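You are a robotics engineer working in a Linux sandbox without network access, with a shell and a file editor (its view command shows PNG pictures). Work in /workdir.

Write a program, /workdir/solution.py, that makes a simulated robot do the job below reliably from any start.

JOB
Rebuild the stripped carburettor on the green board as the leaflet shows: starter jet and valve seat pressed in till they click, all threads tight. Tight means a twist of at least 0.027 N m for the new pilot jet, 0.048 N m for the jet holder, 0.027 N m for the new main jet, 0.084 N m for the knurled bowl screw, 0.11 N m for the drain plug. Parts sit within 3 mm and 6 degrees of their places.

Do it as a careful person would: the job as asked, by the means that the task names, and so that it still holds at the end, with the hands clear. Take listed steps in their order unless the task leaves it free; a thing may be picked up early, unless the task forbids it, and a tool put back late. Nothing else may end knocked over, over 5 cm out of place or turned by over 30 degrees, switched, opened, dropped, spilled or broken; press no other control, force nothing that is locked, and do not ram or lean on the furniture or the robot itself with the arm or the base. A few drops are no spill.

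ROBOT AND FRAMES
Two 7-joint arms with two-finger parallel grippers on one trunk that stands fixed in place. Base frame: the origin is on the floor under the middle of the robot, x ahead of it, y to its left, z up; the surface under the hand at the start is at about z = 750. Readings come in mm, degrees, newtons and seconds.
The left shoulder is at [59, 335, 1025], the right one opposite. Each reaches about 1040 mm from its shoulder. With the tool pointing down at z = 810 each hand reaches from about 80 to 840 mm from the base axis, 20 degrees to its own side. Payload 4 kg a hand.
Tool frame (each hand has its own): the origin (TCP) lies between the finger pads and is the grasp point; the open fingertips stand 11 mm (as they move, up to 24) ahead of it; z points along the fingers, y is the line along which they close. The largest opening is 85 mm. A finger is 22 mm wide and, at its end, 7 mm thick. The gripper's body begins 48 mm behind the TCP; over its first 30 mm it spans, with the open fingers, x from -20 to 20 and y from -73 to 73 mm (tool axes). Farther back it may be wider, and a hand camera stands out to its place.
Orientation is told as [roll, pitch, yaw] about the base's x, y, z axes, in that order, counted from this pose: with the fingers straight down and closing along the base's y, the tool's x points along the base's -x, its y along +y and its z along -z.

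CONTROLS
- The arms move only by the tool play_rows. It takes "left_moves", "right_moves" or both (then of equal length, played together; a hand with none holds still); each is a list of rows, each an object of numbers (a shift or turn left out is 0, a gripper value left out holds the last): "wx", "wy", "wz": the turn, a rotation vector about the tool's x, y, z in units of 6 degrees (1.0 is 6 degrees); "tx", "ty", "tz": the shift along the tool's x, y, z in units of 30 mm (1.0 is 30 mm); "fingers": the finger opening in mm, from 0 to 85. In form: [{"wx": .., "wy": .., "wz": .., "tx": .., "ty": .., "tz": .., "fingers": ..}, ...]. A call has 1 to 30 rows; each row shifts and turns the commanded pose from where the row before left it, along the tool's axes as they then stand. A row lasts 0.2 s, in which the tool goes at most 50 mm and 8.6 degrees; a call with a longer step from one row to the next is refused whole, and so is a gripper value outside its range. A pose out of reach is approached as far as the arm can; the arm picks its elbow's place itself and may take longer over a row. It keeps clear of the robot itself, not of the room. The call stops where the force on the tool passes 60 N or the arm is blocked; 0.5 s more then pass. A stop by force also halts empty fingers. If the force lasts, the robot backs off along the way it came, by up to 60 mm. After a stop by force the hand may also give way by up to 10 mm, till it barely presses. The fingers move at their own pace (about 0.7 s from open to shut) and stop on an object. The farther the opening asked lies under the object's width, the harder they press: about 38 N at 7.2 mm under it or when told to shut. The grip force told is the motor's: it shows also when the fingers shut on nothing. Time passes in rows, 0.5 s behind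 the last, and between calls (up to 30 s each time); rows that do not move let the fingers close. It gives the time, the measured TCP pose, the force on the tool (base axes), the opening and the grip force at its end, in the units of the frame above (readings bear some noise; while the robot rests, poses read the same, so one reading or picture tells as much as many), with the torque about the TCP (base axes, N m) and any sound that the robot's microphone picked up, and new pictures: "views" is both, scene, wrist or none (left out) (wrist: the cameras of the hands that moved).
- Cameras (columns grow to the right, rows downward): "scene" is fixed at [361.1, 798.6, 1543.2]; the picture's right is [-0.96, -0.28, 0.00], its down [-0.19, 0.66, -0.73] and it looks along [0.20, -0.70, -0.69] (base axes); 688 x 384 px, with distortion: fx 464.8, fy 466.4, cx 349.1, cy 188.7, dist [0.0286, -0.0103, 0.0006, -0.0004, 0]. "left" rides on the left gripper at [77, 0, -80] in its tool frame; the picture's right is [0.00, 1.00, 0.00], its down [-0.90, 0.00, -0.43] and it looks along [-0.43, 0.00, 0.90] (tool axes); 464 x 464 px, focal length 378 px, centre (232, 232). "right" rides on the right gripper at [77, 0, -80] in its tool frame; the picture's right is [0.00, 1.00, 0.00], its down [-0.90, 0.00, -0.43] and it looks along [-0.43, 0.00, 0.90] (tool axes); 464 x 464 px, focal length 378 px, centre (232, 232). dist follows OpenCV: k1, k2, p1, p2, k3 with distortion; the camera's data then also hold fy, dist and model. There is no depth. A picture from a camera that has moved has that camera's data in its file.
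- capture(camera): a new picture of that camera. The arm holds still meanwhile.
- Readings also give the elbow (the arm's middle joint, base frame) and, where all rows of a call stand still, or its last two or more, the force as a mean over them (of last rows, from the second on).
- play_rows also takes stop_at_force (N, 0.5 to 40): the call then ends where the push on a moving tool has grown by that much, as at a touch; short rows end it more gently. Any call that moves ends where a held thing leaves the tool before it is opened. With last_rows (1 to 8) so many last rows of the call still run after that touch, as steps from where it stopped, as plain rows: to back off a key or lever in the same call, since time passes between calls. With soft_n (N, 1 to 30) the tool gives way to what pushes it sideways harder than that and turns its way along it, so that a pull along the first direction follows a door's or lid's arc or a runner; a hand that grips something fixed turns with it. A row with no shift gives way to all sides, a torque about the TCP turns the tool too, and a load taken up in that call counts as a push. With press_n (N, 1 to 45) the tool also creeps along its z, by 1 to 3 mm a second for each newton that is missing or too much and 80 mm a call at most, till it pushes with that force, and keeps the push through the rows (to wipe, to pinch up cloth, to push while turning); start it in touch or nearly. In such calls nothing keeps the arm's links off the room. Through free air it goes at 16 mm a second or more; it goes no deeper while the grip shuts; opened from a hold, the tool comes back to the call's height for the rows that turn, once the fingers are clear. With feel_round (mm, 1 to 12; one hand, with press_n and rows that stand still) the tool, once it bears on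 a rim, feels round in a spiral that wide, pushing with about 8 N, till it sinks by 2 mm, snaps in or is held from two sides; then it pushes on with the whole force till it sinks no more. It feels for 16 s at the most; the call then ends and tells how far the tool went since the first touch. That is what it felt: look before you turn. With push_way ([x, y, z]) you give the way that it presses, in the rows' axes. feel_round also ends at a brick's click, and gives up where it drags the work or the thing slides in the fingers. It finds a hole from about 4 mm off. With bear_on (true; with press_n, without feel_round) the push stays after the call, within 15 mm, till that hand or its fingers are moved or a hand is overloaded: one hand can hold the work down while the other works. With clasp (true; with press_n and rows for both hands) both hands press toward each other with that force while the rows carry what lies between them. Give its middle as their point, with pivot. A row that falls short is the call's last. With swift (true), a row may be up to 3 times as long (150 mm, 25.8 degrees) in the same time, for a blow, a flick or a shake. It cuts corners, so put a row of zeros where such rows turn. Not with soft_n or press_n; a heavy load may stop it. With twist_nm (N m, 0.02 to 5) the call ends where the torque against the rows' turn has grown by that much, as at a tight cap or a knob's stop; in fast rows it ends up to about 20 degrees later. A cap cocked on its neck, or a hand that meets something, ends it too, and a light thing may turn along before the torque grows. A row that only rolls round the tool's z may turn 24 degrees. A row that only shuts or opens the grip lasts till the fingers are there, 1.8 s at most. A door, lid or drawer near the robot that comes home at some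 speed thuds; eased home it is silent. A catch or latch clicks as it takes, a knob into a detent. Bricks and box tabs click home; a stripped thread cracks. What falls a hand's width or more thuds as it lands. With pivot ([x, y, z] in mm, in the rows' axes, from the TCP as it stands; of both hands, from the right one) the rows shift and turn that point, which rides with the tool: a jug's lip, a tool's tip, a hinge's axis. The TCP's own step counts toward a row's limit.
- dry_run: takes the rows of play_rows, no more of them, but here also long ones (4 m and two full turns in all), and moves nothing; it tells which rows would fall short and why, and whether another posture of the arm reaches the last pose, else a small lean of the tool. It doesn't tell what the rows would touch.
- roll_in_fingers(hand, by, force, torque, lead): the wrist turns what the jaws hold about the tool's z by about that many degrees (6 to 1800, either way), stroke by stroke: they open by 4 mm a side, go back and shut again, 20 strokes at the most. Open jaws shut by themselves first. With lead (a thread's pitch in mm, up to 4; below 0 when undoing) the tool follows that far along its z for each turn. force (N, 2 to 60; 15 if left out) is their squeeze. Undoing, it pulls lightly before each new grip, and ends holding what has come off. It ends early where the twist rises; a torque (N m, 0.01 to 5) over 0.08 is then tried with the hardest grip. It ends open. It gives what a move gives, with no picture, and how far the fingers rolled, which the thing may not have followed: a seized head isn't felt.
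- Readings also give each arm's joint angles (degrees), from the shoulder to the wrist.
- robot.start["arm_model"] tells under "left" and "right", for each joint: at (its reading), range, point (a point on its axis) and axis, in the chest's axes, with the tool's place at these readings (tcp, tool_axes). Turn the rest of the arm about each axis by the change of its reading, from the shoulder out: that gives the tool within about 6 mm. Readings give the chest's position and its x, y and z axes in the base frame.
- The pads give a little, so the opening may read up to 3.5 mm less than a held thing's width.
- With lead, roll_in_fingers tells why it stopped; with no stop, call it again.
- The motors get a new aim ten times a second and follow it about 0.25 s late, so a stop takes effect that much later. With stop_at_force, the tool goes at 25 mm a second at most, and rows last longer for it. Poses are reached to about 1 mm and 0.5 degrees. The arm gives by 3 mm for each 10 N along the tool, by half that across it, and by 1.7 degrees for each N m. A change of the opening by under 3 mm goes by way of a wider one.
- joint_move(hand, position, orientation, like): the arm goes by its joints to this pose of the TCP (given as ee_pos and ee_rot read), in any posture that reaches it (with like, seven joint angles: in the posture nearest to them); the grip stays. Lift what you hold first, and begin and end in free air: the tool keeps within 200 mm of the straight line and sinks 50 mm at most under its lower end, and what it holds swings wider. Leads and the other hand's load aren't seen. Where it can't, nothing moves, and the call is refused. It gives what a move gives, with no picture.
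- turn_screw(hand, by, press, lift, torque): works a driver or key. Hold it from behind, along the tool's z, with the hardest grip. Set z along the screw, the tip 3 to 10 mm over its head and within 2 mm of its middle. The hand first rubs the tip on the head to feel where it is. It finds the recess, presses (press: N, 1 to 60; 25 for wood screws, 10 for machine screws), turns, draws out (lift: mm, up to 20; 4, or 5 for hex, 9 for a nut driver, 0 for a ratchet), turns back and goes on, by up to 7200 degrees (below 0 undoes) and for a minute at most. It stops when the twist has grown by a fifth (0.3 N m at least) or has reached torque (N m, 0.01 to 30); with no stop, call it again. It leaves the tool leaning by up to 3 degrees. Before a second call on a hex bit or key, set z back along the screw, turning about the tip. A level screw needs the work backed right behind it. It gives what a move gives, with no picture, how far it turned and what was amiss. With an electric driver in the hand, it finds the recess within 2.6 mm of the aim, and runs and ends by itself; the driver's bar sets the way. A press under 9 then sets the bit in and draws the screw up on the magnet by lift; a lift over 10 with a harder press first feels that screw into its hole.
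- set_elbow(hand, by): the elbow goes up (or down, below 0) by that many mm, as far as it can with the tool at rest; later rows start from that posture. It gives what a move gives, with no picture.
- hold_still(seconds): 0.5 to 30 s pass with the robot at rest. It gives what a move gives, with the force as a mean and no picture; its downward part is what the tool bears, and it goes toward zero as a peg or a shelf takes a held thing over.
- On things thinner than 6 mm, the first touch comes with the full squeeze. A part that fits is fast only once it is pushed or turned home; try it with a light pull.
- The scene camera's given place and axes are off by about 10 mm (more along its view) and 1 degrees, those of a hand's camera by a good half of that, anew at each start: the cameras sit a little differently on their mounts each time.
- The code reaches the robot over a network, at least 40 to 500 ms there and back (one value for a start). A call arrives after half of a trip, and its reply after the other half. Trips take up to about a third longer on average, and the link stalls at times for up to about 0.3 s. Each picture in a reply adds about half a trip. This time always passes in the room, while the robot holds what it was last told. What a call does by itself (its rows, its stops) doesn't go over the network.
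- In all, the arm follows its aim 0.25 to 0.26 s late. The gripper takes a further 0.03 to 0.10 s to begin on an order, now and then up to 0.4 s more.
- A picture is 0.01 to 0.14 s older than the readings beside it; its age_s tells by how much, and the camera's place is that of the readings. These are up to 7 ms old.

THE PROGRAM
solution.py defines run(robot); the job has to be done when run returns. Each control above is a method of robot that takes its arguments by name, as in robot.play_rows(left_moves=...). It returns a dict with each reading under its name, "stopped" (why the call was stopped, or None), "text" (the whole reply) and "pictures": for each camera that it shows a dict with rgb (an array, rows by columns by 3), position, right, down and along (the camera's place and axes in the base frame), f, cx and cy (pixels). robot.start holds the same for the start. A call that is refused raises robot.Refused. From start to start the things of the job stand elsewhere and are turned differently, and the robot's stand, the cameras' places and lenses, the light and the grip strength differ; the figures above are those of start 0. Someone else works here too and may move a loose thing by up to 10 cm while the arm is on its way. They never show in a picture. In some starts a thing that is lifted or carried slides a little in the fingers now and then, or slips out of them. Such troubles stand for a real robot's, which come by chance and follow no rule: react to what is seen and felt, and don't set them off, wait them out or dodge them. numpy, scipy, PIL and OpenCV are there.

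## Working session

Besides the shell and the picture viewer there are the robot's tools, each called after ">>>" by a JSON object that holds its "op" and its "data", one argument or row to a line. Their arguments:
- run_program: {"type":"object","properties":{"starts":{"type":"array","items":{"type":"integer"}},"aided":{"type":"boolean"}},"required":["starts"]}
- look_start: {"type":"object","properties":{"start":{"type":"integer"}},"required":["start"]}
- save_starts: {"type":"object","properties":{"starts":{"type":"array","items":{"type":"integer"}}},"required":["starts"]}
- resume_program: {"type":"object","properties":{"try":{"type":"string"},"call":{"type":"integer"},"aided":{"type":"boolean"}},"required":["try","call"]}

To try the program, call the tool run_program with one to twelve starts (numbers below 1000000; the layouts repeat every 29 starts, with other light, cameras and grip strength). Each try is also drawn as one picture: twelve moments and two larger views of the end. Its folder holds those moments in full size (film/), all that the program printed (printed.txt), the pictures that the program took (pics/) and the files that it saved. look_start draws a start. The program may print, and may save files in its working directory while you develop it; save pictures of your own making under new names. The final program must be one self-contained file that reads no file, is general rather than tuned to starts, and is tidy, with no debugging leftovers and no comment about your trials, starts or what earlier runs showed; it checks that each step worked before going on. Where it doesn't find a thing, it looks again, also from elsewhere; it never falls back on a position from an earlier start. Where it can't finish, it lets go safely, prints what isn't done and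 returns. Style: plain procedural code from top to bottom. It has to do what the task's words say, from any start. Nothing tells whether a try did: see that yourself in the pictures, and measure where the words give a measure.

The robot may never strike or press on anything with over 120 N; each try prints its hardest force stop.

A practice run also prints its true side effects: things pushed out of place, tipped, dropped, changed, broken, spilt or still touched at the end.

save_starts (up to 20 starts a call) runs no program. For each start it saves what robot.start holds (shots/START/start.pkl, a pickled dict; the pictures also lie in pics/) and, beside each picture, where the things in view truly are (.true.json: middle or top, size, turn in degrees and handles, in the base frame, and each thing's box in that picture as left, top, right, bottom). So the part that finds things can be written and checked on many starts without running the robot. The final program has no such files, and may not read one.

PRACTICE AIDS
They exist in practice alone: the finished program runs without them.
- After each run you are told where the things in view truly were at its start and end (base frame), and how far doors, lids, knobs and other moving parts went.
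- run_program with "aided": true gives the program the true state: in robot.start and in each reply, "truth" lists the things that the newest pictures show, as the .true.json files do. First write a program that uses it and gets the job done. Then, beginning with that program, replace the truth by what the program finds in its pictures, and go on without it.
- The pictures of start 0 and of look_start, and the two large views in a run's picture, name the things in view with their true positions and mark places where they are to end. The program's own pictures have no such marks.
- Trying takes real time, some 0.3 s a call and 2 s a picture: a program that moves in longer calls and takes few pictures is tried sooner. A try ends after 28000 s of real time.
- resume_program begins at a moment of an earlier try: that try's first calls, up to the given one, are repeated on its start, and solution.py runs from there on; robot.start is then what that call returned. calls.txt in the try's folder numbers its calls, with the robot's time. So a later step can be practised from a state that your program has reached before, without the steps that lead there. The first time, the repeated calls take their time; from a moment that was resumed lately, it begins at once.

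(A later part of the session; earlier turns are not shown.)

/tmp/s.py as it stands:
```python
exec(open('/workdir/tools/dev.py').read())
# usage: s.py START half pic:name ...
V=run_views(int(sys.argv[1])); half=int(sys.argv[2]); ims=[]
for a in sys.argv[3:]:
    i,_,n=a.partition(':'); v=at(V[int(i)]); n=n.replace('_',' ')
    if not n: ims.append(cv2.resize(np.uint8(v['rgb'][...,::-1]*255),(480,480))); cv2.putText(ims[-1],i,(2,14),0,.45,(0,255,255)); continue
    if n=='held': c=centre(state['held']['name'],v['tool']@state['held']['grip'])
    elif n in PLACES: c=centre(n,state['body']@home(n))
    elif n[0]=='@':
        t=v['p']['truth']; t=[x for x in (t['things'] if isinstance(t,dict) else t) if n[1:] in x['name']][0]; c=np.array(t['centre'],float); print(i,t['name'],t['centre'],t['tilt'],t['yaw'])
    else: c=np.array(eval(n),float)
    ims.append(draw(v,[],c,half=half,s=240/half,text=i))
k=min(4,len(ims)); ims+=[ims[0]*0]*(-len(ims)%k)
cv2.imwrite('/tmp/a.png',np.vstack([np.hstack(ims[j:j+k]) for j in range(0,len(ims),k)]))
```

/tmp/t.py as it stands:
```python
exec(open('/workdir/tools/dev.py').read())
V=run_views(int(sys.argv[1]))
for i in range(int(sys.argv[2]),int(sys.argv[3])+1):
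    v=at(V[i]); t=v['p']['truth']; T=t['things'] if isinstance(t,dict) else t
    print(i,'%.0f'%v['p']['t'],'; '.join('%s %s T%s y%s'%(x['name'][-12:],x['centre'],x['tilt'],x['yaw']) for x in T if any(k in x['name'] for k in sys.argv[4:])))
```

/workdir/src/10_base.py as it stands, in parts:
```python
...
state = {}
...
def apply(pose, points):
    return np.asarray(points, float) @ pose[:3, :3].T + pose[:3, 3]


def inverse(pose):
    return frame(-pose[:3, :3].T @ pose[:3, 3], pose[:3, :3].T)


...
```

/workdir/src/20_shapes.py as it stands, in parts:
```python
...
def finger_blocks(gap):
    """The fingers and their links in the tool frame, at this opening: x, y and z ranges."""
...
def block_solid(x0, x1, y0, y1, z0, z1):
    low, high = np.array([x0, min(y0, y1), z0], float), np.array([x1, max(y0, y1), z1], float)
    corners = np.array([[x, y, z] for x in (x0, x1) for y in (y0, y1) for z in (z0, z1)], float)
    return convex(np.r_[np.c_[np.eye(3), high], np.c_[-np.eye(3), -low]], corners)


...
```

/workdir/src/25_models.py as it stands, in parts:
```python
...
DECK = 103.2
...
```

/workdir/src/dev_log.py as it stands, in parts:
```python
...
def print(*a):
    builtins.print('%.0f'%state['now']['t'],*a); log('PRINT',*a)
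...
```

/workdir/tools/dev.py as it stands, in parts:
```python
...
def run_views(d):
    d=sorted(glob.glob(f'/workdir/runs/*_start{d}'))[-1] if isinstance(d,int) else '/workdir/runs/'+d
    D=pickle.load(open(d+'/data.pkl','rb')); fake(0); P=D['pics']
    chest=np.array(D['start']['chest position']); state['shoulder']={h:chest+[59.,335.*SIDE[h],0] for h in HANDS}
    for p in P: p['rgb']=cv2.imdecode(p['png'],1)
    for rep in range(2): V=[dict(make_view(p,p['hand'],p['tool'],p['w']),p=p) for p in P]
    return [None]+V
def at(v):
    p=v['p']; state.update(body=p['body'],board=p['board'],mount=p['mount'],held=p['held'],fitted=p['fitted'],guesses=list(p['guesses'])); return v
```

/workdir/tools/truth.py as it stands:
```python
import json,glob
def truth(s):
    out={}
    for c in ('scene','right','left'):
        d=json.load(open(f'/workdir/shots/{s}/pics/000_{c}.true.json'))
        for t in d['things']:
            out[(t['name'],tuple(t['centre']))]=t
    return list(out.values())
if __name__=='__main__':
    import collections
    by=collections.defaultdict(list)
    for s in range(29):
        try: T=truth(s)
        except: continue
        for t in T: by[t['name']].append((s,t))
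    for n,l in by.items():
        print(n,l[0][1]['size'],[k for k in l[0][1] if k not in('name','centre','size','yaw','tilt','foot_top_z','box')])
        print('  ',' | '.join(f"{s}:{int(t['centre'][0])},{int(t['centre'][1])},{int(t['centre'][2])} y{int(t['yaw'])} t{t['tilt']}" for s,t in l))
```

View /tmp/a.png

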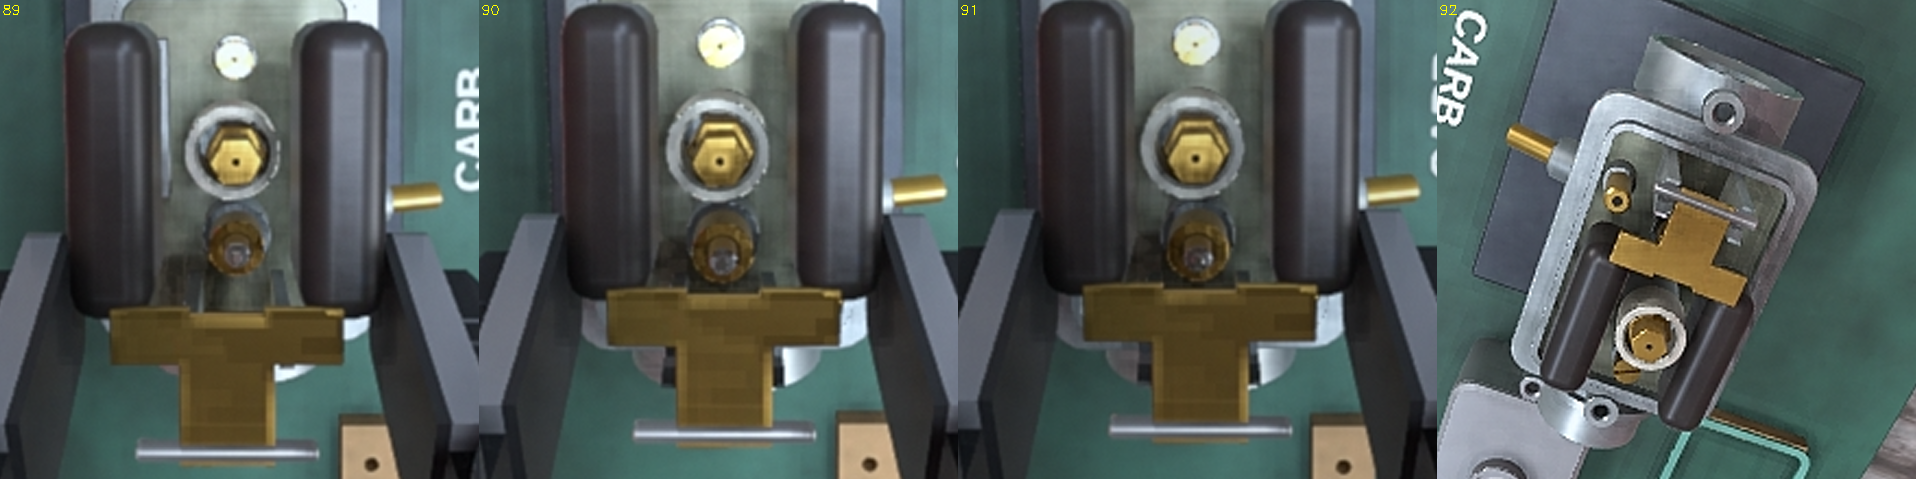

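```bash
cd /workdir; export OMP_NUM_THREADS=1; awk '$2>1082 && $2<1128' runs/028_start334/joints.txt | cut -c1-200; cat > /tmp/u.py <<'E'
exec(open('/workdir/tools/dev.py').read())
V=run_views(334)
v=at(V[89]); B=inverse(state['body']); T=B@v['tool']; print(T, state['held'])
for b in finger_blocks(44.4)[:5]:
    c=apply(T,block_solid(*b)['corners'])-DECK*Z; print(np.round(c.min(0),1),np.round(c.max(0),1))
print((B@v['tool']@state['held']['grip'])[:3,3]-DECK*Z)
E
python3 /tmp/u.py
```

```text
left 1082.4 [667.5, 263.9, 805.7] [0.2, 19.7, 164.5] [2.6, 44.3, -2.3, 92.5, -6.0, 24.1, 16.6] 57.0 [0.2, 0.2, 0.0] [-0.01, 0.02, 0.01]
left 1086.3 [666.8, 263.6, 781.5] [0.2, 19.6, 164.5] [2.4, 46.8, -2.7, 93.2, -6.0, 20.9, 16.9] 57.0 [0.1, -0.4, -0.1] [-0.03, 0.04, -0.01]
left 1087.3 [666.6, 263.5, 780.4] [0.2, 20.4, 165.0] [2.5, 46.7, -2.6, 94.1, -6.2, 19.4, 16.6] 57.0 [0.1, -0.3, -0.2] [0.01, 0.01, 0.02]
left 1088.2 [666.5, 263.9, 780.4] [-0.2, 20.0, 164.9] [3.1, 46.7, -2.0, 93.8, -6.1, 20.0, 16.2] 57.0 [0.3, 1.0, -0.6] [-0.04, -0.01, -0.01]
left 1089.2 [666.9, 262.5, 781.3] [-0.2, 19.9, 164.9] [3.3, 46.7, -1.9, 93.6, -6.1, 20.2, 16.1] 57.0 [0.3, 0.2, -0.2] [0.02, 0.01, -0.05]
left 1090.8 [667.5, 262.5, 781.7] [-0.3, 20.1, 164.3] [3.0, 46.6, -2.2, 93.7, -5.9, 20.0, 16.6] 44.4 [0.8, -0.2, 2.2] [0.01, 0.01, 0.02]
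left 1092.4 [666.5, 264.3, 805.9] [0.2, 19.8, 165.0] [2.8, 44.1, -2.1, 92.9, -6.0, 23.7, 16.0] 44.4 [-0.5, 0.4, 0.6] [0.03, 0.0, -0.01]
left 1094.1 [665.7, 264.2, 970.6] [0.2, 19.9, 165.0] [3.7, 31.0, -0.7, 82.2, -4.8, 47.3, 13.5] 44.4 [0.1, 1.0, 0.0] [-0.01, 0.01, 0.0]
left 1097.3 [678.4, -83.1, 943.7] [-0.7, 20.2, 89.4] [22.8, 63.7, -19.5, 24.0, 0.4, 82.8, 60.4] 44.4 [0.2, -0.4, -0.6] [0.02, -0.03, 0.0]
left 1099.0 [675.4, -83.8, 927.4] [-0.7, 19.1, 89.4] [23.1, 63.7, -19.1, 26.7, 0.9, 80.5, 60.1] 44.4 [0.4, 0.8, 0.1] [0.0, 0.01, 0.01]
left 1100.0 [677.1, -82.8, 926.5] [-0.6, 19.2, 89.5] [23.0, 64.0, -19.1, 26.2, 0.8, 80.8, 60.3] 44.4 [0.2, -0.7, -0.6] [-0.01, 0.0, -0.04]
left 1101.0 [677.5, -82.6, 926.8] [-0.4, 19.4, 89.9] [22.9, 64.2, -19.1, 25.9, 0.6, 81.0, 60.1] 44.4 [-0.3, -0.5, 0.7] [0.03, 0.01, 0.03]
left 1102.0 [676.9, -83.0, 925.8] [-0.4, 19.3, 89.8] [22.9, 64.1, -19.1, 26.2, 0.7, 80.7, 60.0] 44.4 [-0.3, 0.4, -0.5] [-0.01, 0.01, 0.01]
left 1105.0 [677.6, -82.5, 908.3] [-0.7, 19.4, 89.8] [22.4, 63.9, -19.2, 29.9, 0.7, 77.0, 60.4] 44.4 [-0.2, 0.3, 1.0] [-0.02, -0.02, 0.0]
left 1106.5 [675.8, -83.8, 929.9] [-0.7, 19.3, 89.3] [23.1, 63.7, -19.1, 26.2, 0.7, 81.0, 60.3] 44.4 [0.2, -0.5, -0.4] [-0.02, -0.01, 0.01]
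left 1108.2 [675.2, -82.7, 926.6] [0.0, 20.3, 89.5] [22.2, 63.6, -19.8, 27.6, 0.0, 79.9, 60.8] 44.4 [0.4, 0.8, 0.3] [0.01, 0.02, 0.02]
left 1109.1 [677.4, -82.1, 926.8] [-0.6, 20.4, 89.7] [22.0, 63.2, -19.7, 28.6, 0.1, 78.8, 60.6] 44.4 [0.1, 0.1, 1.0] [0.01, -0.03, 0.03]
left 1110.1 [676.2, -82.9, 925.5] [-0.5, 20.4, 89.7] [22.1, 63.3, -19.7, 28.6, 0.1, 78.8, 60.6] 44.4 [0.1, -0.7, -0.1] [-0.01, -0.01, 0.02]
left 1111.1 [676.6, -82.9, 926.8] [-0.5, 20.4, 89.7] [22.1, 63.3, -19.7, 28.4, 0.1, 79.0, 60.6] 44.4 [-0.7, 0.7, -0.3] [0.0, -0.01, 0.04]
left 1114.2 [678.0, -82.3, 908.4] [-0.5, 20.3, 89.7] [21.8, 63.8, -19.7, 30.6, 0.1, 76.4, 61.1] 44.4 [0.5, 0.5, 1.1] [-0.01, -0.01, -0.02]
left 1116.4 [675.8, -83.8, 929.8] [-0.2, 20.0, 89.5] [22.6, 63.8, -19.5, 26.4, 0.2, 80.8, 60.5] 44.4 [-0.5, 0.2, -1.0] [0.02, 0.01, -0.02]
left 1118.1 [676.1, -82.3, 927.5] [-0.6, 20.5, 89.4] [22.0, 63.1, -19.8, 28.6, 0.1, 79.0, 60.9] 44.4 [0.0, 0.5, 0.5] [0.01, 0.01, 0.01]
left 1119.2 [676.5, -83.3, 926.3] [-0.5, 20.4, 89.4] [22.2, 63.4, -19.7, 28.2, 0.1, 79.1, 60.9] 44.4 [-0.7, 0.0, -0.7] [-0.01, 0.0, 0.0]
left 1120.2 [677.5, -82.4, 926.7] [-0.6, 20.4, 89.4] [22.1, 63.5, -19.7, 27.9, 0.1, 79.3, 61.0] 44.4 [0.4, 0.3, 0.8] [0.03, -0.01, 0.02]
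left 1121.3 [677.5, -82.1, 927.2] [-0.1, 20.4, 89.6] [22.2, 64.0, -19.7, 26.6, 0.0, 80.4, 60.9] 44.4 [-0.2, 0.4, 0.0] [-0.01, -0.04, 0.0]
left 1124.7 [676.7, -82.8, 902.6] [-0.2, 20.4, 89.6] [21.7, 64.1, -19.8, 31.0, 0.0, 76.0, 61.4] 44.4 [-0.1, -0.2, 2.9] [0.04, -0.03, 0.03]
left 1126.0 [676.6, -82.6, 900.6] [-0.2, 20.4, 89.6] [21.7, 64.2, -19.8, 31.3, 0.0, 75.6, 61.4] 55.6 [-0.6, -0.2, -0.3] [-0.01, -0.03, 0.0]
left 1127.0 [676.9, -84.2, 925.7] [-0.2, 20.3, 89.6] [22.5, 64.0, -19.6, 26.7, 0.0, 80.2, 60.7] 55.4 [0.9, 0.2, -1.1] [-0.04, 0.01, -0.02]
[[  0.94  -0.01   0.34 -16.47]
 [ -0.01  -1.     0.01   2.25]
 [  0.34  -0.01  -0.94 181.5 ]
 [  0.     0.     0.     1.  ]] {'name': 'twin float', 'taken': array([[ 0.94, -0.01,  0.34,  4.16],
       [-0.  , -1.  , -0.01,  0.02],
       [ 0.34,  0.01, -0.94, 34.75],
       [ 0.  ,  0.  ,  0.  ,  1.  ]]), 'grip': array([[ 0.94, -0.01,  0.34,  4.16],
       [-0.  , -1.  , -0.01,  0.02],
       [ 0.34,  0.01, -0.94, 34.75],
       [ 0.  ,  0.  ,  0.  ,  1.  ]]), 'origin': array([[  0.96,   0.26,  -0.  , 682.21],
       [ -0.26,   0.96,   0.  , 259.25],
       [  0.  ,  -0.  ,   1.  , 749.89],
       [  0.  ,   0.  ,   0.  ,   1.  ]])}
[-32.1  24.2  54.1] [ 1.5 31.7 97.4]
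[-20.5  24.4  60.3] [-3.1 35.1 72. ]
[-30.   24.3  65.5] [-5.  37.6 98.3]
[-51.6  23.9  87. ] [ -3.3  40.5 132.3]
[-46.5  24.   94.5] [-10.4  60.9 130.6]
[-0.76  2.41 47.03]
```

```bash
cd /workdir; W=190 ./lg 338 | awk '$1>1000 && $1<1240' | head -60; echo; W=190 ./lg 324 | awk '/gasket/{f=1} f' | sed -n 1,40p
```

```text
1001.5 body #104 d [-0.1 0.3 -0.2] 0.1 m 0.57 0.57
1001.5 seen #104 jet baffle merit 0.74 miss [0.5 0.3 -0.5] tilt 0.2 yaw -0 true miss [0.4 -0.2 0.1] T0
1006.7 inspect #106 twin float -> twin float 0.57 [721.4 129.7 774.4] | true (([722., 130., 774.]), 0, 75.0)
1009.7 TAKE twin float left hover 0.52 cost 2.9 lean 0 u 91 grip [8. 0. 29.9] 
1017.0 grip #108 d [-0.8 0.2 -0.2] tilt 0.8 m 0.49 w 44.3 g 43 true-est [0.1 -0.3 0.6] T0
1025.1 grip #109 d [-0.6 -0.1 -0.] tilt 1.5 m 0.54 0.55 0.41 0.29 w 44.3 g 43 true-est [-0.1 -0.5 0.9] T1
1025.1 body #109 d [-0.2 -0. 0.] -0.1 m 0.58 0.57
1031.7 advance True foot [-2.1 1.1 10.5] F [0.1 -0.2 0.]
1032.9 grip #110 d [-0.4 -0.2 -0.3] tilt 1.8 m 0.55 0.53 0.41 0.24 w 44.3 g 43 true-est [-0.2 -0.3 1.4] T2
1032.9 body #110 d [0. -0.3 0.] 0.1 m 0.55 0.55
1040.1 advance True foot [-1.7 -0.1 7.8] F [0.5 0.2 0.7]
1040.1 release foot [-1.7 -0.1 7.8] [0.5 0.2 0.7]
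1046.3 body #112 d [0.3 0.3 -0.2] 0.1 m 0.53 0.53
1046.3 seen #112 twin float merit 0.61 miss [0.5 -0.6 -1.1] tilt 1.9 yaw -0 true miss [-0.4 -0.7 -0.3] T0
1059.5 inspect #114 gasket -> gasket 1.07 [703.6 -81.4 772.4] | true (([704., -81., 772.]), 0, -90.0)
1063.0 TAKE gasket right hover 0.81 cost 3.4 lean 0 u 249 grip [0. 0. 16.5] 
1068.7 grip #116 d [-0.3 -0.2 0.5] tilt 0.6 m 0.63 w 59.3 g 42 true-est [1.7 -0.2 -0.1] T0
1074.1 grip #117 d [0.6 0.2 0.4] tilt 1.5 m 0.52 0.43 0.40 0.36 w 58.7 g 42 true-est [0.7 -0.2 -1.] T1
1074.1 body #117 d [-0.2 -0.2 0.] -0.4 m 0.47 0.47
1081.4 advance False foot [0.5 0. 2.7] F [0.4 0.5 1.9]
1081.4 release foot [0.5 0. 2.7] [0.4 0.5 1.9]
1088.6 body #119 d [-0.2 -0.1 0.3] -0.0 m 0.38 0.40
1088.6 seen #119 gasket merit 0.55 miss [0.4 0.3 1.3] tilt 2.6 yaw 0 true miss [0.3 0.2 1.7] T1
1096.7 inspect #121 float bowl -> float bowl 0.54 [674.6 -292.5 774.1]; float bowl 0.52 [674.8 -292.5 774.9] | true (([674., -292., 774.]), 0, 177.0)
1104.0 TAKE float bowl right hover 0.49 cost 3.0 lean 0 u 173 grip [0. 0. 39.3] 
1109.9 grip #123 d [-0.8 -0.1 0.5] tilt 0.3 m 0.46 w 58.0 g 42 true-est [0.2 0.5 -0.3] T0
1112.0 STOP stopped in row 3 (right hand): the held thing left the tool; the commanded pose is now the measured one
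1112.0 PRINT Trouble with the float bowl: stopped in row 3 (right hand): the held thing left the tool; the commanded pose is now the measured one.
1121.9 body #125 d [-0.2 0.2 0.] 0.2 m 0.36 0.33
1168.1 survey (260, None) 16
1168.1 search #141 float bowl 0.46 [672.8 -292.2 774.]
1190.7 inspect #143 float bowl -> float bowl 0.52 [672.5 -292.1 773.5]; float bowl 0.48 [672.5 -292. 773.7] | true (([673., -292., 774.]), 0, -178.0)
1198.3 TAKE float bowl right hover 0.56 cost 4.2 lean 10 u 178 grip [-3.5 0. 39.4] 
1205.1 grip #145 d [-0.2 -0.1 -0.2] tilt 0.5 m 0.56 w 57.7 g 42 true-est [0.6 -0.2 -0.2] T0
1210.3 grip #146 d [-0.1 -0.3 0.1] tilt 0.5 m 0.49 0.51 0.28 0.21 w 57.7 g 42 true-est [0.5 0.1 0.4] T1
1210.3 body #146 d [1.2 0.2 0.] -0.0 m 0.45 0.47
1218.3 advance False foot [-0.2 -0.6 3.4] F [0.1 1.9 3.1]
1218.3 release foot [-0.2 -0.6 3.4] [0.1 1.9 3.1]
1225.8 body #148 d [0. 0. 0.] -0.0 m 0.33 0.30
1225.8 PRINT Trouble with the float bowl: the body is not where it was.
1233.8 body #150 d [0. 0. 0.] -0.0 m 0.15 0.15

 914.1 inspect #101 gasket -> gasket 1.11 [655. -30.4 771.9] | true (([655., -30., 772.]), 0, -90.0)
 919.1 TAKE gasket right hover 0.85 cost 3.8 lean 1 u 243 grip [0. 0. 16.5] 
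 927.0 grip #103 d [-0.5 -0.1 0.3] tilt 0.8 m 0.77 w 58.7 g 22 true-est [0.8 0.2 -0.4] T0
 934.8 grip #104 d [-0.4 0.1 0.5] tilt 0.3 m 0.72 0.60 0.55 0.24 w 58.7 g 22 true-est [1. 0. -1.1] T0
 934.8 body #104 d [0.1 -0.1 -0.1] -0.0 m 0.45 0.45
 942.8 advance False foot [-2.3 0.1 4.4] F [-0.7 -0.1 4.4]
 942.8 release foot [-2.3 0.1 4.4] [-0.7 -0.1 4.4]
 949.7 body #106 d [-0.2 -0.3 0.1] -0.1 m 0.46 0.47
 949.7 seen #106 gasket merit 0.53 miss [1.1 -0.3 1.] tilt 1.9 yaw -0 true miss [-2.7 0.7 3.8] T2
 956.8 inspect #108 float bowl -> float bowl 0.59 [558. -30.7 785.7] | true (([558., -31., 786.]), 0, -90.0)
 970.0 TAKE float bowl left hover 0.64 cost 2.9 lean 0 u 126 grip [0. 0. 39.3] 
 977.6 grip #110 d [0.1 -0. -0.1] tilt 0.2 m 0.60 w 58.1 g 22 true-est [0.2 -0.4 -0.2] T0
 982.8 grip #111 d [-0. 0.1 0.] tilt 0.1 m 0.58 0.43 0.31 0.33 w 58.1 g 22 true-est [-0.6 0. 0.2] T0
 982.8 body #111 d [-0.1 0.1 0.] -0.0 m 0.56 0.56
 990.4 advance True foot [0.3 0.9 8.1] F [-0.4 -0.2 0.]
 991.8 grip #112 d [-0.1 0. 0.] tilt 0.1 m 0.56 0.43 0.29 0.31 w 58.1 g 22 true-est [0. -0.4 0.6] T0
 991.8 body #112 d [0.3 0.3 0.] -0.0 m 0.58 0.56
 999.3 advance True foot [0.1 0.5 8.] F [0. 0.1 0.]
1000.8 grip #113 d [-0.2 0. 0.] tilt 0.2 m 0.56 0.47 0.26 0.30 w 58.1 g 22 true-est [-0.3 0.3 0.2] T0
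1000.8 body #113 d [-0.3 -0.1 0.] 0.1 m 0.64 0.62
1008.3 advance True foot [-1.2 -0.4 7.5] F [-0.3 -0.2 -0.3]
1009.8 grip #114 d [-0.3 0.1 -0.] tilt 0.6 m 0.56 0.47 0.28 0.30 w 58.1 g 22 true-est [0. 0. -0.2] T0
1009.8 body #114 d [-0. -0.1 0.] -0.1 m 0.66 0.66
1015.4 advance True foot [-0.9 0.1 7.8] F [0.3 -0.1 0.2]
1016.8 grip #115 d [-0.4 0. -0.1] tilt 1.0 m 0.59 0.40 0.35 0.31 w 58.1 g 22 true-est [0.3 0.1 0.4] T1
1016.8 body #115 d [0.1 0.2 0.] 0.3 m 0.58 0.57
1024.2 advance True foot [-0.3 -0.4 8.1] F [0.1 -0.6 1.]
1025.6 grip #116 d [-0.5 0. -0.1] tilt 1.1 m 0.60 0.37 0.35 0.31 w 58.1 g 21 true-est [0.6 0.1 0.3] T0
1025.6 body #116 d [-0.2 -0.1 -0.] -0.3 m 0.57 0.57
1033.2 advance True foot [-0.1 0.9 8.] F [0.6 -0.5 0.7]
1034.7 grip #117 d [-0.6 -0. -0.] tilt 1.0 m 0.59 0.36 0.32 0.30 w 58.1 g 22 true-est [0.5 -0.6 0.5] T0
1034.7 body #117 d [0.2 -0. 0.] -0.0 m 0.62 0.62
1042.1 advance True foot [-1.1 -0. 7.6] F [-0.1 0. 0.9]
1043.5 grip #118 d [-0.6 -0. -0.1] tilt 1.4 m 0.60 0.48 0.34 0.30 w 58.1 g 22 true-est [0.4 -0.7 0.2] T0
1043.5 body #118 d [0. 0. -0.] -0.0 m 0.65 0.65
1050.0 advance True foot [0. -0.8 8.1] F [-1.2 0.4 0.4]
1051.5 grip #119 d [-0.6 -0. -0.1] tilt 1.4 m 0.60 0.48 0.34 0.31 w 58.1 g 21 true-est [-0. 0.3 -0.1] T0
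1051.5 body #119 d [0.2 -0.1 -0.] 0.0 m 0.62 0.63
1058.8 advance True foot [-0. 0.1 7.9] F [-0.6 -0.7 0.2]
1060.2 grip #120 d [-0.7 -0.1 -0.1] tilt 1.5 m 0.60 0.43 0.33 0.27 w 58.1 g 22 true-est [0.1 0. 0.4] T0
```

```bash
cd /workdir; export OMP_NUM_THREADS=1; python3 /tmp/s.py 338 150 146:float_bowl 147:float_bowl 148:float_bowl 149:float_bowl; cp /tmp/a.png /tmp/b.png; python3 /tmp/t.py 338 144 152 washed gasket body;  awk '$2>1205 && $2<1235' runs/028_start338/joints.txt | cut -c1-200; python3 /tmp/s.py 324 150 104:gasket 105:gasket 106:gasket 112:gasket; python3 -c "
import cv2,numpy as np
cv2.imwrite('/tmp/a.png',np.vstack([cv2.imread('/tmp/b.png'),cv2.imread('/tmp/a.png')]))"
```

```text
144 1198 urettor body [588.0, 71.0, 830.0] T0 y-159.0; bowl gasket [592.0, 72.0, 868.0] T1 y-160.0; d float bowl [673.0, -292.0, 774.0] T0 y-178.0
145 1205 urettor body [588.0, 71.0, 830.0] T0 y-159.0; bowl gasket [592.0, 72.0, 868.0] T1 y-160.0; d float bowl [673.0, -292.0, 774.0] T0 y-178.0
146 1210 urettor body [588.0, 71.0, 830.0] T0 y-159.0; bowl gasket [592.0, 72.0, 868.0] T1 y-160.0; d float bowl [593.0, 73.0, 944.0] T1 y-159.0
147 1223 urettor body [588.0, 71.0, 830.0] T0 y-159.0; bowl gasket [592.0, 72.0, 867.0] T0 y-160.0; d float bowl [592.0, 72.0, 892.0] T0 y-160.0
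148 1226 urettor body [588.0, 71.0, 830.0] T0 y-159.0; bowl gasket [592.0, 72.0, 867.0] T0 y-160.0; d float bowl [592.0, 72.0, 892.0] T0 y-160.0
149 1231 urettor body [588.0, 71.0, 830.0] T0 y-159.0; bowl gasket [592.0, 72.0, 867.0] T0 y-160.0; d float bowl [592.0, 72.0, 892.0] T0 y-160.0
150 1234 urettor body [588.0, 71.0, 830.0] T0 y-159.0; bowl gasket [592.0, 72.0, 867.0] T0 y-160.0; d float bowl [592.0, 72.0, 892.0] T0 y-160.0
151 1238 urettor body [588.0, 71.0, 830.0] T0 y-159.0; bowl gasket [592.0, 72.0, 867.0] T0 y-160.0; d float bowl [592.0, 72.0, 892.0] T0 y-160.0
152 1240 urettor body [588.0, 71.0, 830.0] T0 y-159.0; bowl gasket [592.0, 72.0, 867.0] T0 y-160.0; d float bowl [592.0, 72.0, 892.0] T0 y-160.0
right 1205.1 [669.2, -292.4, 789.8] [0.0, 10.0, -178.3] [-23.1, 62.8, -55.5, 80.1, 61.1, 57.6, -42.1] 57.7 [-0.9, 0.2, 0.4] [-0.1, -0.06, -0.03]
right 1206.2 [668.7, -292.4, 815.2] [0.0, 10.0, -177.8] [-23.8, 61.3, -57.9, 79.3, 60.1, 60.6, -40.6] 57.7 [0.0, -0.1, -1.4] [0.0, 0.05, -0.01]
right 1207.7 [668.0, -292.4, 977.0] [0.0, 9.9, -177.8] [-23.5, 50.8, -64.2, 66.5, 49.4, 78.2, -30.8] 57.7 [0.7, 0.2, -3.0] [0.01, 0.01, 0.01]
right 1210.3 [589.8, 72.0, 960.2] [-0.1, 10.7, -159.4] [18.0, 57.0, -61.2, 53.2, 54.4, 82.1, -42.4] 57.7 [0.2, -1.1, -1.9] [-0.01, 0.0, -0.04]
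right 1211.5 [589.0, 69.7, 943.7] [0.8, 10.7, -159.3] [17.9, 57.5, -60.1, 55.3, 55.0, 80.5, -43.7] 57.7 [-0.4, 0.6, -0.8] [0.0, 0.02, -0.05]
right 1212.5 [587.8, 70.8, 944.3] [0.8, 10.2, -159.8] [18.4, 57.7, -60.0, 54.4, 54.6, 81.2, -43.8] 57.7 [0.2, 0.2, -1.2] [-0.02, 0.01, 0.01]
right 1213.3 [587.8, 69.6, 943.6] [0.3, 10.2, -159.9] [17.8, 57.6, -60.2, 54.9, 54.4, 80.7, -43.8] 57.7 [-0.6, -0.1, -1.4] [-0.02, -0.03, 0.01]
right 1214.1 [588.0, 69.6, 943.7] [0.3, 10.2, -159.9] [17.8, 57.6, -60.2, 54.9, 54.4, 80.7, -43.8] 57.7 [0.0, 0.4, -0.8] [-0.02, 0.02, 0.01]
right 1218.3 [588.4, 70.7, 908.1] [0.1, 10.5, -159.8] [16.8, 59.7, -60.1, 58.9, 56.6, 76.5, -46.2] 57.7 [0.1, 1.9, 3.1] [0.09, 0.18, 0.0]
right 1220.7 [588.4, 70.6, 908.1] [0.0, 10.4, -159.8] [16.8, 59.8, -60.2, 58.8, 56.5, 76.6, -46.1] 69.3 [0.1, 0.0, 0.1] [0.0, -0.02, -0.01]
right 1221.5 [588.9, 70.4, 930.9] [0.6, 10.4, -159.6] [17.7, 58.4, -60.1, 56.2, 55.3, 79.4, -44.5] 69.3 [0.1, -0.5, -0.8] [-0.01, -0.04, 0.0]
right 1222.9 [593.5, 71.6, 1015.1] [-0.6, 4.1, -152.6] [25.9, 59.5, -59.8, 28.5, 51.2, 99.9, -23.3] 85.1 [0.2, -0.4, -0.3] [-0.01, 0.03, -0.03]
right 1225.8 [595.0, 61.6, 1014.5] [-1.9, -0.1, 127.1] [27.4, 59.9, -54.0, 23.9, 46.6, 102.6, -100.1] 85.1 [-0.7, 0.0, 0.8] [0.03, -0.02, -0.02]
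right 1228.8 [594.7, 61.7, 1014.4] [-1.9, -0.1, 127.2] [27.3, 59.9, -54.1, 24.1, 46.5, 102.6, -100.0] 85.1 [-0.2, -0.3, 0.1] [-0.01, -0.01, -0.04]
right 1230.6 [595.8, 63.7, 986.9] [-1.0, 0.0, 127.5] [26.6, 61.2, -53.4, 27.2, 46.0, 100.0, -101.0] 85.1 [-1.1, 0.7, 0.3] [0.02, -0.01, 0.01]
right 1233.8 [595.9, 74.0, 985.3] [-0.5, 2.0, -152.6] [26.6, 62.5, -59.8, 27.1, 52.0, 100.0, -22.8] 85.1 [-0.1, 0.0, 0.4] [0.01, 0.0, 0.03]
```

View /tmp/a.png

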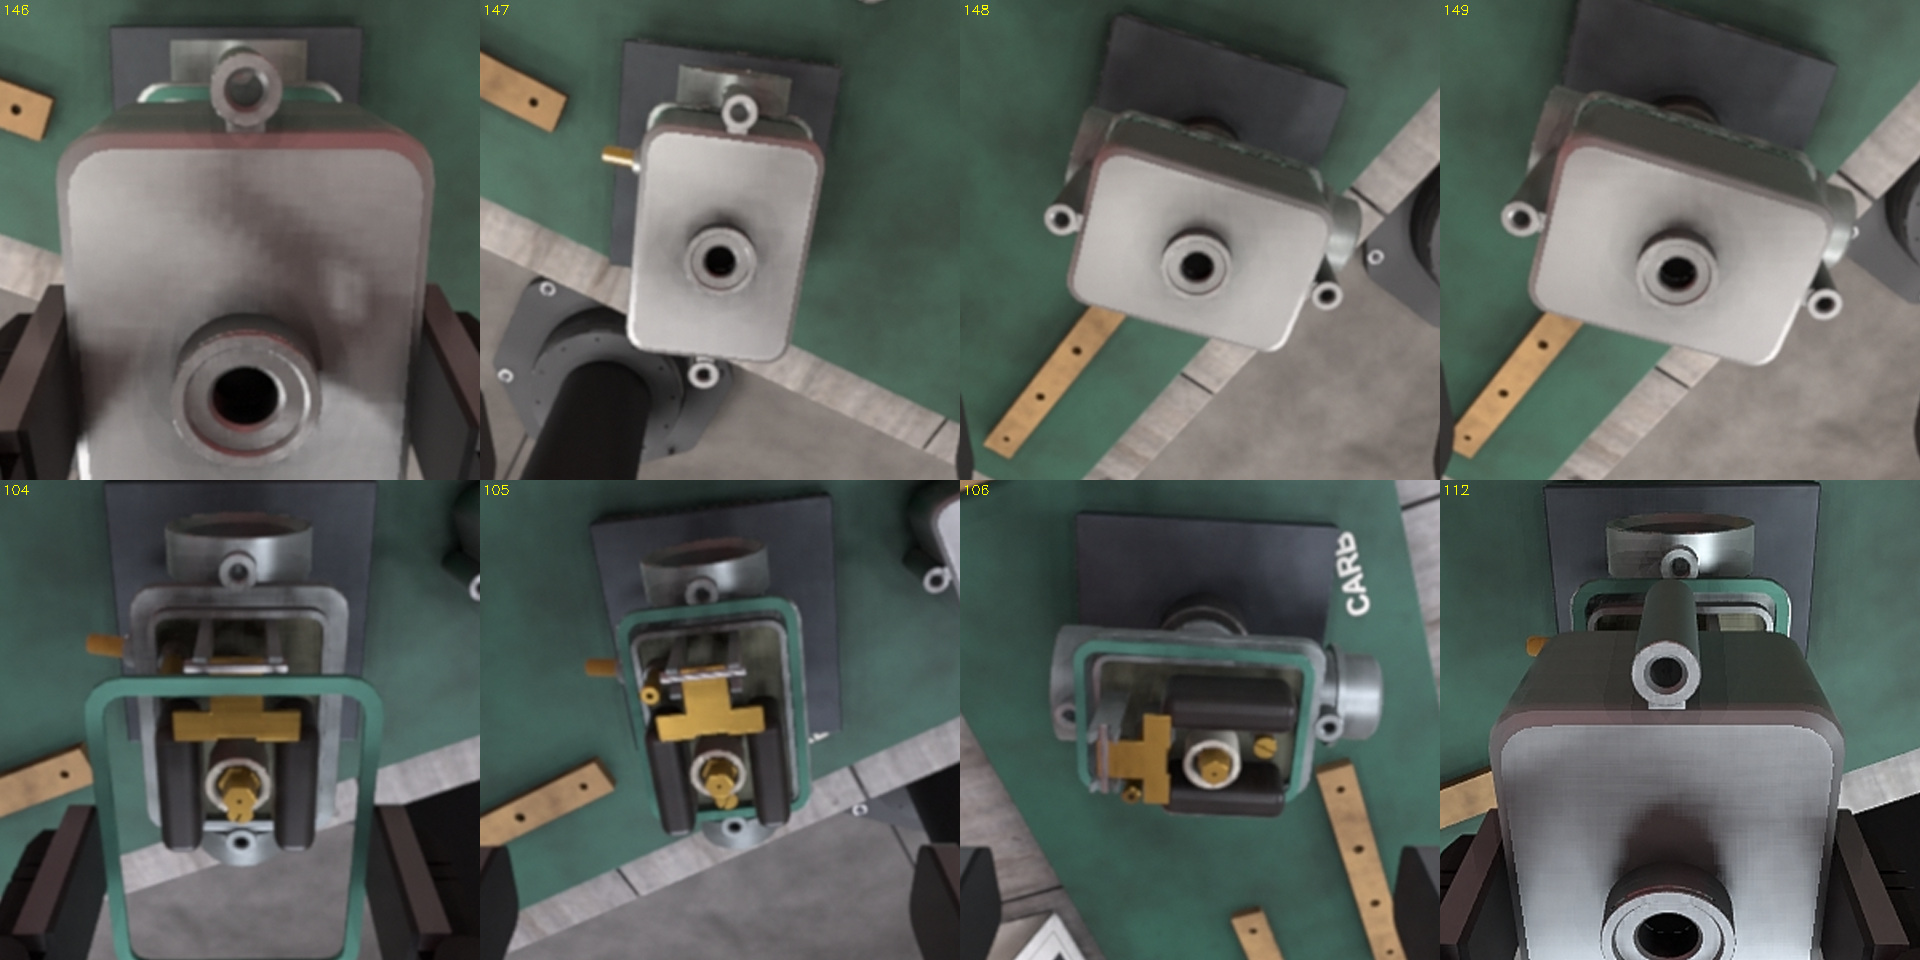

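```bash
cd /workdir; for d in runs/028_*; do grep -n "left the tool\|slipped" $d/log.txt | grep -v PRINT.*left | while IFS= read l; do n=${l%%:*}; t=$(echo "$l" | awk -F'[: ]+' '{print $2}'); echo "== $d $t"; head -$n $d/log.txt | grep TAKE | tail -1 | cut -c1-100; head -$n $d/log.txt | grep inspect | tail -1 | sed 's/.*| true/from/'; awk -v t=$t '$2<=t+0.05' $d/joints.txt | tail -2 | cut -c1-70; tail -n +$n $d/log.txt | grep -m1 "inspect" | sed 's/  */ /g; s/array//g' | cut -c1-230; done; done
```

```text
== runs/028_start320 886.4
 873.6 TAKE float needle right hover 0.40 cost 8.5 lean 0 u 154 grip [ 8.   0.  33.4] -> relay [485.
from (array([ 462., -139.,  758.]), 0, 104.0)
right 885.3 [453.4, -138.9, 972.6] [-0.4, -0.1, -179.6] [-9.9, 31.6, -
right 886.4 [452.5, -138.2, 973.2] [-0.3, -0.3, -179.5] [-9.6, 31.6, -
 911.0 inspect #65 float needle -> | true (([ 461., -137., 758.]), 21, 79.0)
== runs/028_start320 1837.2
1813.2 TAKE copper washer right hover 0.80 cost 3.6 lean 0 u 173 grip [ 0.   0.  23.1] 
from (array([ 605., -262.,  772.]), 0, -90.0)
right 1835.9 [615.4, -39.3, 936.3] [-0.1, 0.3, 164.7] [24.5, 49.0, -7.
right 1837.2 [616.7, -42.0, 958.9] [-0.3, 0.6, 164.5] [24.4, 48.1, -7.
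1860.8 inspect #173 drain plug -> drain plug 0.59 [ 662. -383. 758.9] | true (([ 662., -383., 759.]), 0, -83.0)
== runs/028_start320 1879.7
1863.1 TAKE drain plug right hover 0.65 cost 1.9 lean 0 u 222 grip [ 0.   0.  34.9] 
from (array([ 662., -383.,  759.]), 0, -83.0)
right 1876.0 [661.4, -382.9, 971.8] [-0.1, 0.2, -142.5] [-12.6, 45.3, 
right 1879.7 [629.1, -141.4, 972.6] [-0.1, 0.2, -43.3] [2.8, 48.7, -39
1967.2 inspect #195 drain plug -> | true (([ 640., -219., 780.]), 0, -15.0)
== runs/028_start332 1555.7
1531.4 TAKE copper washer right hover 0.81 cost 4.5 lean 0 u 173 grip [ 0.   0.  23.1] 
from (array([ 654., -262.,  772.]), 0, -90.0)
right 1554.3 [662.0, -47.1, 936.7] [-0.3, -0.3, 161.0] [23.1, 56.8, -6
right 1555.7 [662.9, -46.7, 964.0] [-0.7, 0.2, 161.0] [23.3, 56.2, -6.
1575.8 inspect #133 drain plug -> drain plug 0.62 [534.3 64.9 771.1] | true (([534., 65., 771.]), 0, -29.0)
== runs/028_start333 1293.2
1283.4 TAKE twin float left hover 0.63 cost 3.7 lean 0 u 186 grip [ 8.   0.  29.9] 
from (array([600., 302., 762.]), 0, -177.0)
left 1291.8 [593.5, 302.7, 803.4] [0.0, 0.0, -177.5] [20.4, 47.8, 30.7
left 1293.2 [596.8, 299.5, 914.8] [0.2, 1.0, -177.4] [22.5, 39.2, 34.3
1308.7 inspect #165 twin float -> | true (([602., 303., 762.]), 0, -177.0)
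== runs/028_start338 912.6
 905.6 TAKE jet baffle left hover 0.74 cost 3.3 lean 0 u 21 grip [ 0.   0.  30.4] 
from (array([546., 284., 768.]), 0, -94.0)
left 911.4 [545.0, 283.4, 817.2] [0.2, 0.2, 15.0] [0.8, 39.8, -7.2, 95
left 912.6 [547.2, 283.6, 878.8] [-0.1, -0.3, 15.0] [-0.2, 34.4, -8.6,
 975.0 inspect #99 jet baffle -> jet baffle 0.77 [547.3 282.4 768.8]; drain plug 0.42 [545.8 281.4 771. ] | true (([547., 283., 768.]), 0, -96.0)
== runs/028_start338 1112.0
1104.0 TAKE float bowl right hover 0.49 cost 3.0 lean 0 u 173 grip [ 0.   0.  39.3] 
from (array([ 674., -292.,  774.]), 0, 177.0)
right 1110.9 [673.9, -292.8, 815.2] [-0.1, 0.2, 176.8] [-12.9, 59.3, -
right 1112.0 [676.8, -293.9, 881.7] [-0.1, 0.9, 176.7] [-12.9, 55.0, -
1190.7 inspect #143 float bowl -> float bowl 0.52 [ 672.5 -292.1 773.5]; float bowl 0.48 [ 672.5 -292. 773.7] | true (([ 673., -292., 774.]), 0, -178.0)
== runs/028_start340 201.4
 174.0 TAKE pilot jet right hover 0.62 cost 2.7 lean 0 u 268 grip [ 6.   0.  32.9] 
from (array([522., 169., 769.]), 0, -66.0)
right 199.9 [641.7, -115.5, 906.1] [-0.2, 0.0, 146.2] [17.2, 49.2, -6.
right 201.4 [641.0, -115.4, 906.0] [0.1, 0.0, 139.1] [17.5, 49.3, -6.5
 483.6 inspect #126 pilot jet -> | true (([ 652., -118., 870.]), 90, 46.0)
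== runs/028_start343 134.8
 123.0 TAKE starter jet left hover 0.71 cost 3.1 lean 0 u 188 grip [ 6.   0.  36.4] 
from (array([404., 290., 760.]), 0, -38.0)
left 132.6 [397.9, 290.2, 973.8] [0.0, 0.0, -179.9] [15.7, 9.1, 10.7, 
left 134.8 [480.2, 187.3, 974.4] [0.2, -0.1, 128.9] [19.1, 22.1, 0.9, 
 204.6 inspect #44 starter jet -> starter jet 0.61 [433.7 249.6 772.2]; pilot jet 0.39 [433.6 250. 769.7]; float needle 0.30 [433.6 250.6 770. ] | true (([433., 250., 772.]), 0, -53.0)
== runs/028_start347 596.0
 580.4 TAKE valve seat left hover 0.47 cost 7.6 lean 52 u 108 grip [ 1.8  0.  33.5] -> relay [530.7 
from (array([701., 321., 755.]), 90, -141.0)
left 595.2 [542.2, 192.4, 813.8] [0.3, -40.0, -121.6] [-7.7, 56.8, -8.
left 596.0 [542.1, 192.3, 813.6] [0.2, -40.1, -121.6] [-7.7, 56.9, -8.
 602.6 inspect #75 valve seat -> | true (([519., 162., 768.]), 90, -48.0)
== runs/028_start347 1443.9
1436.4 TAKE copper washer right hover 0.82 cost 4.3 lean 0 u 167 grip [ 0.   0.  23.1] 
from (array([ 641., -217.,  772.]), 0, -92.0)
right 1442.5 [640.9, -216.7, 794.8] [-0.3, 0.2, 177.9] [10.8, 52.1, 0.
right 1443.9 [641.1, -216.9, 819.6] [-0.1, 0.1, 178.4] [10.9, 50.2, 0.
1509.8 inspect #180 copper washer -> copper washer 0.81 [ 641.2 -186.7 762.8] | true (([ 641., -187., 763.]), 180, 86.0)
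```

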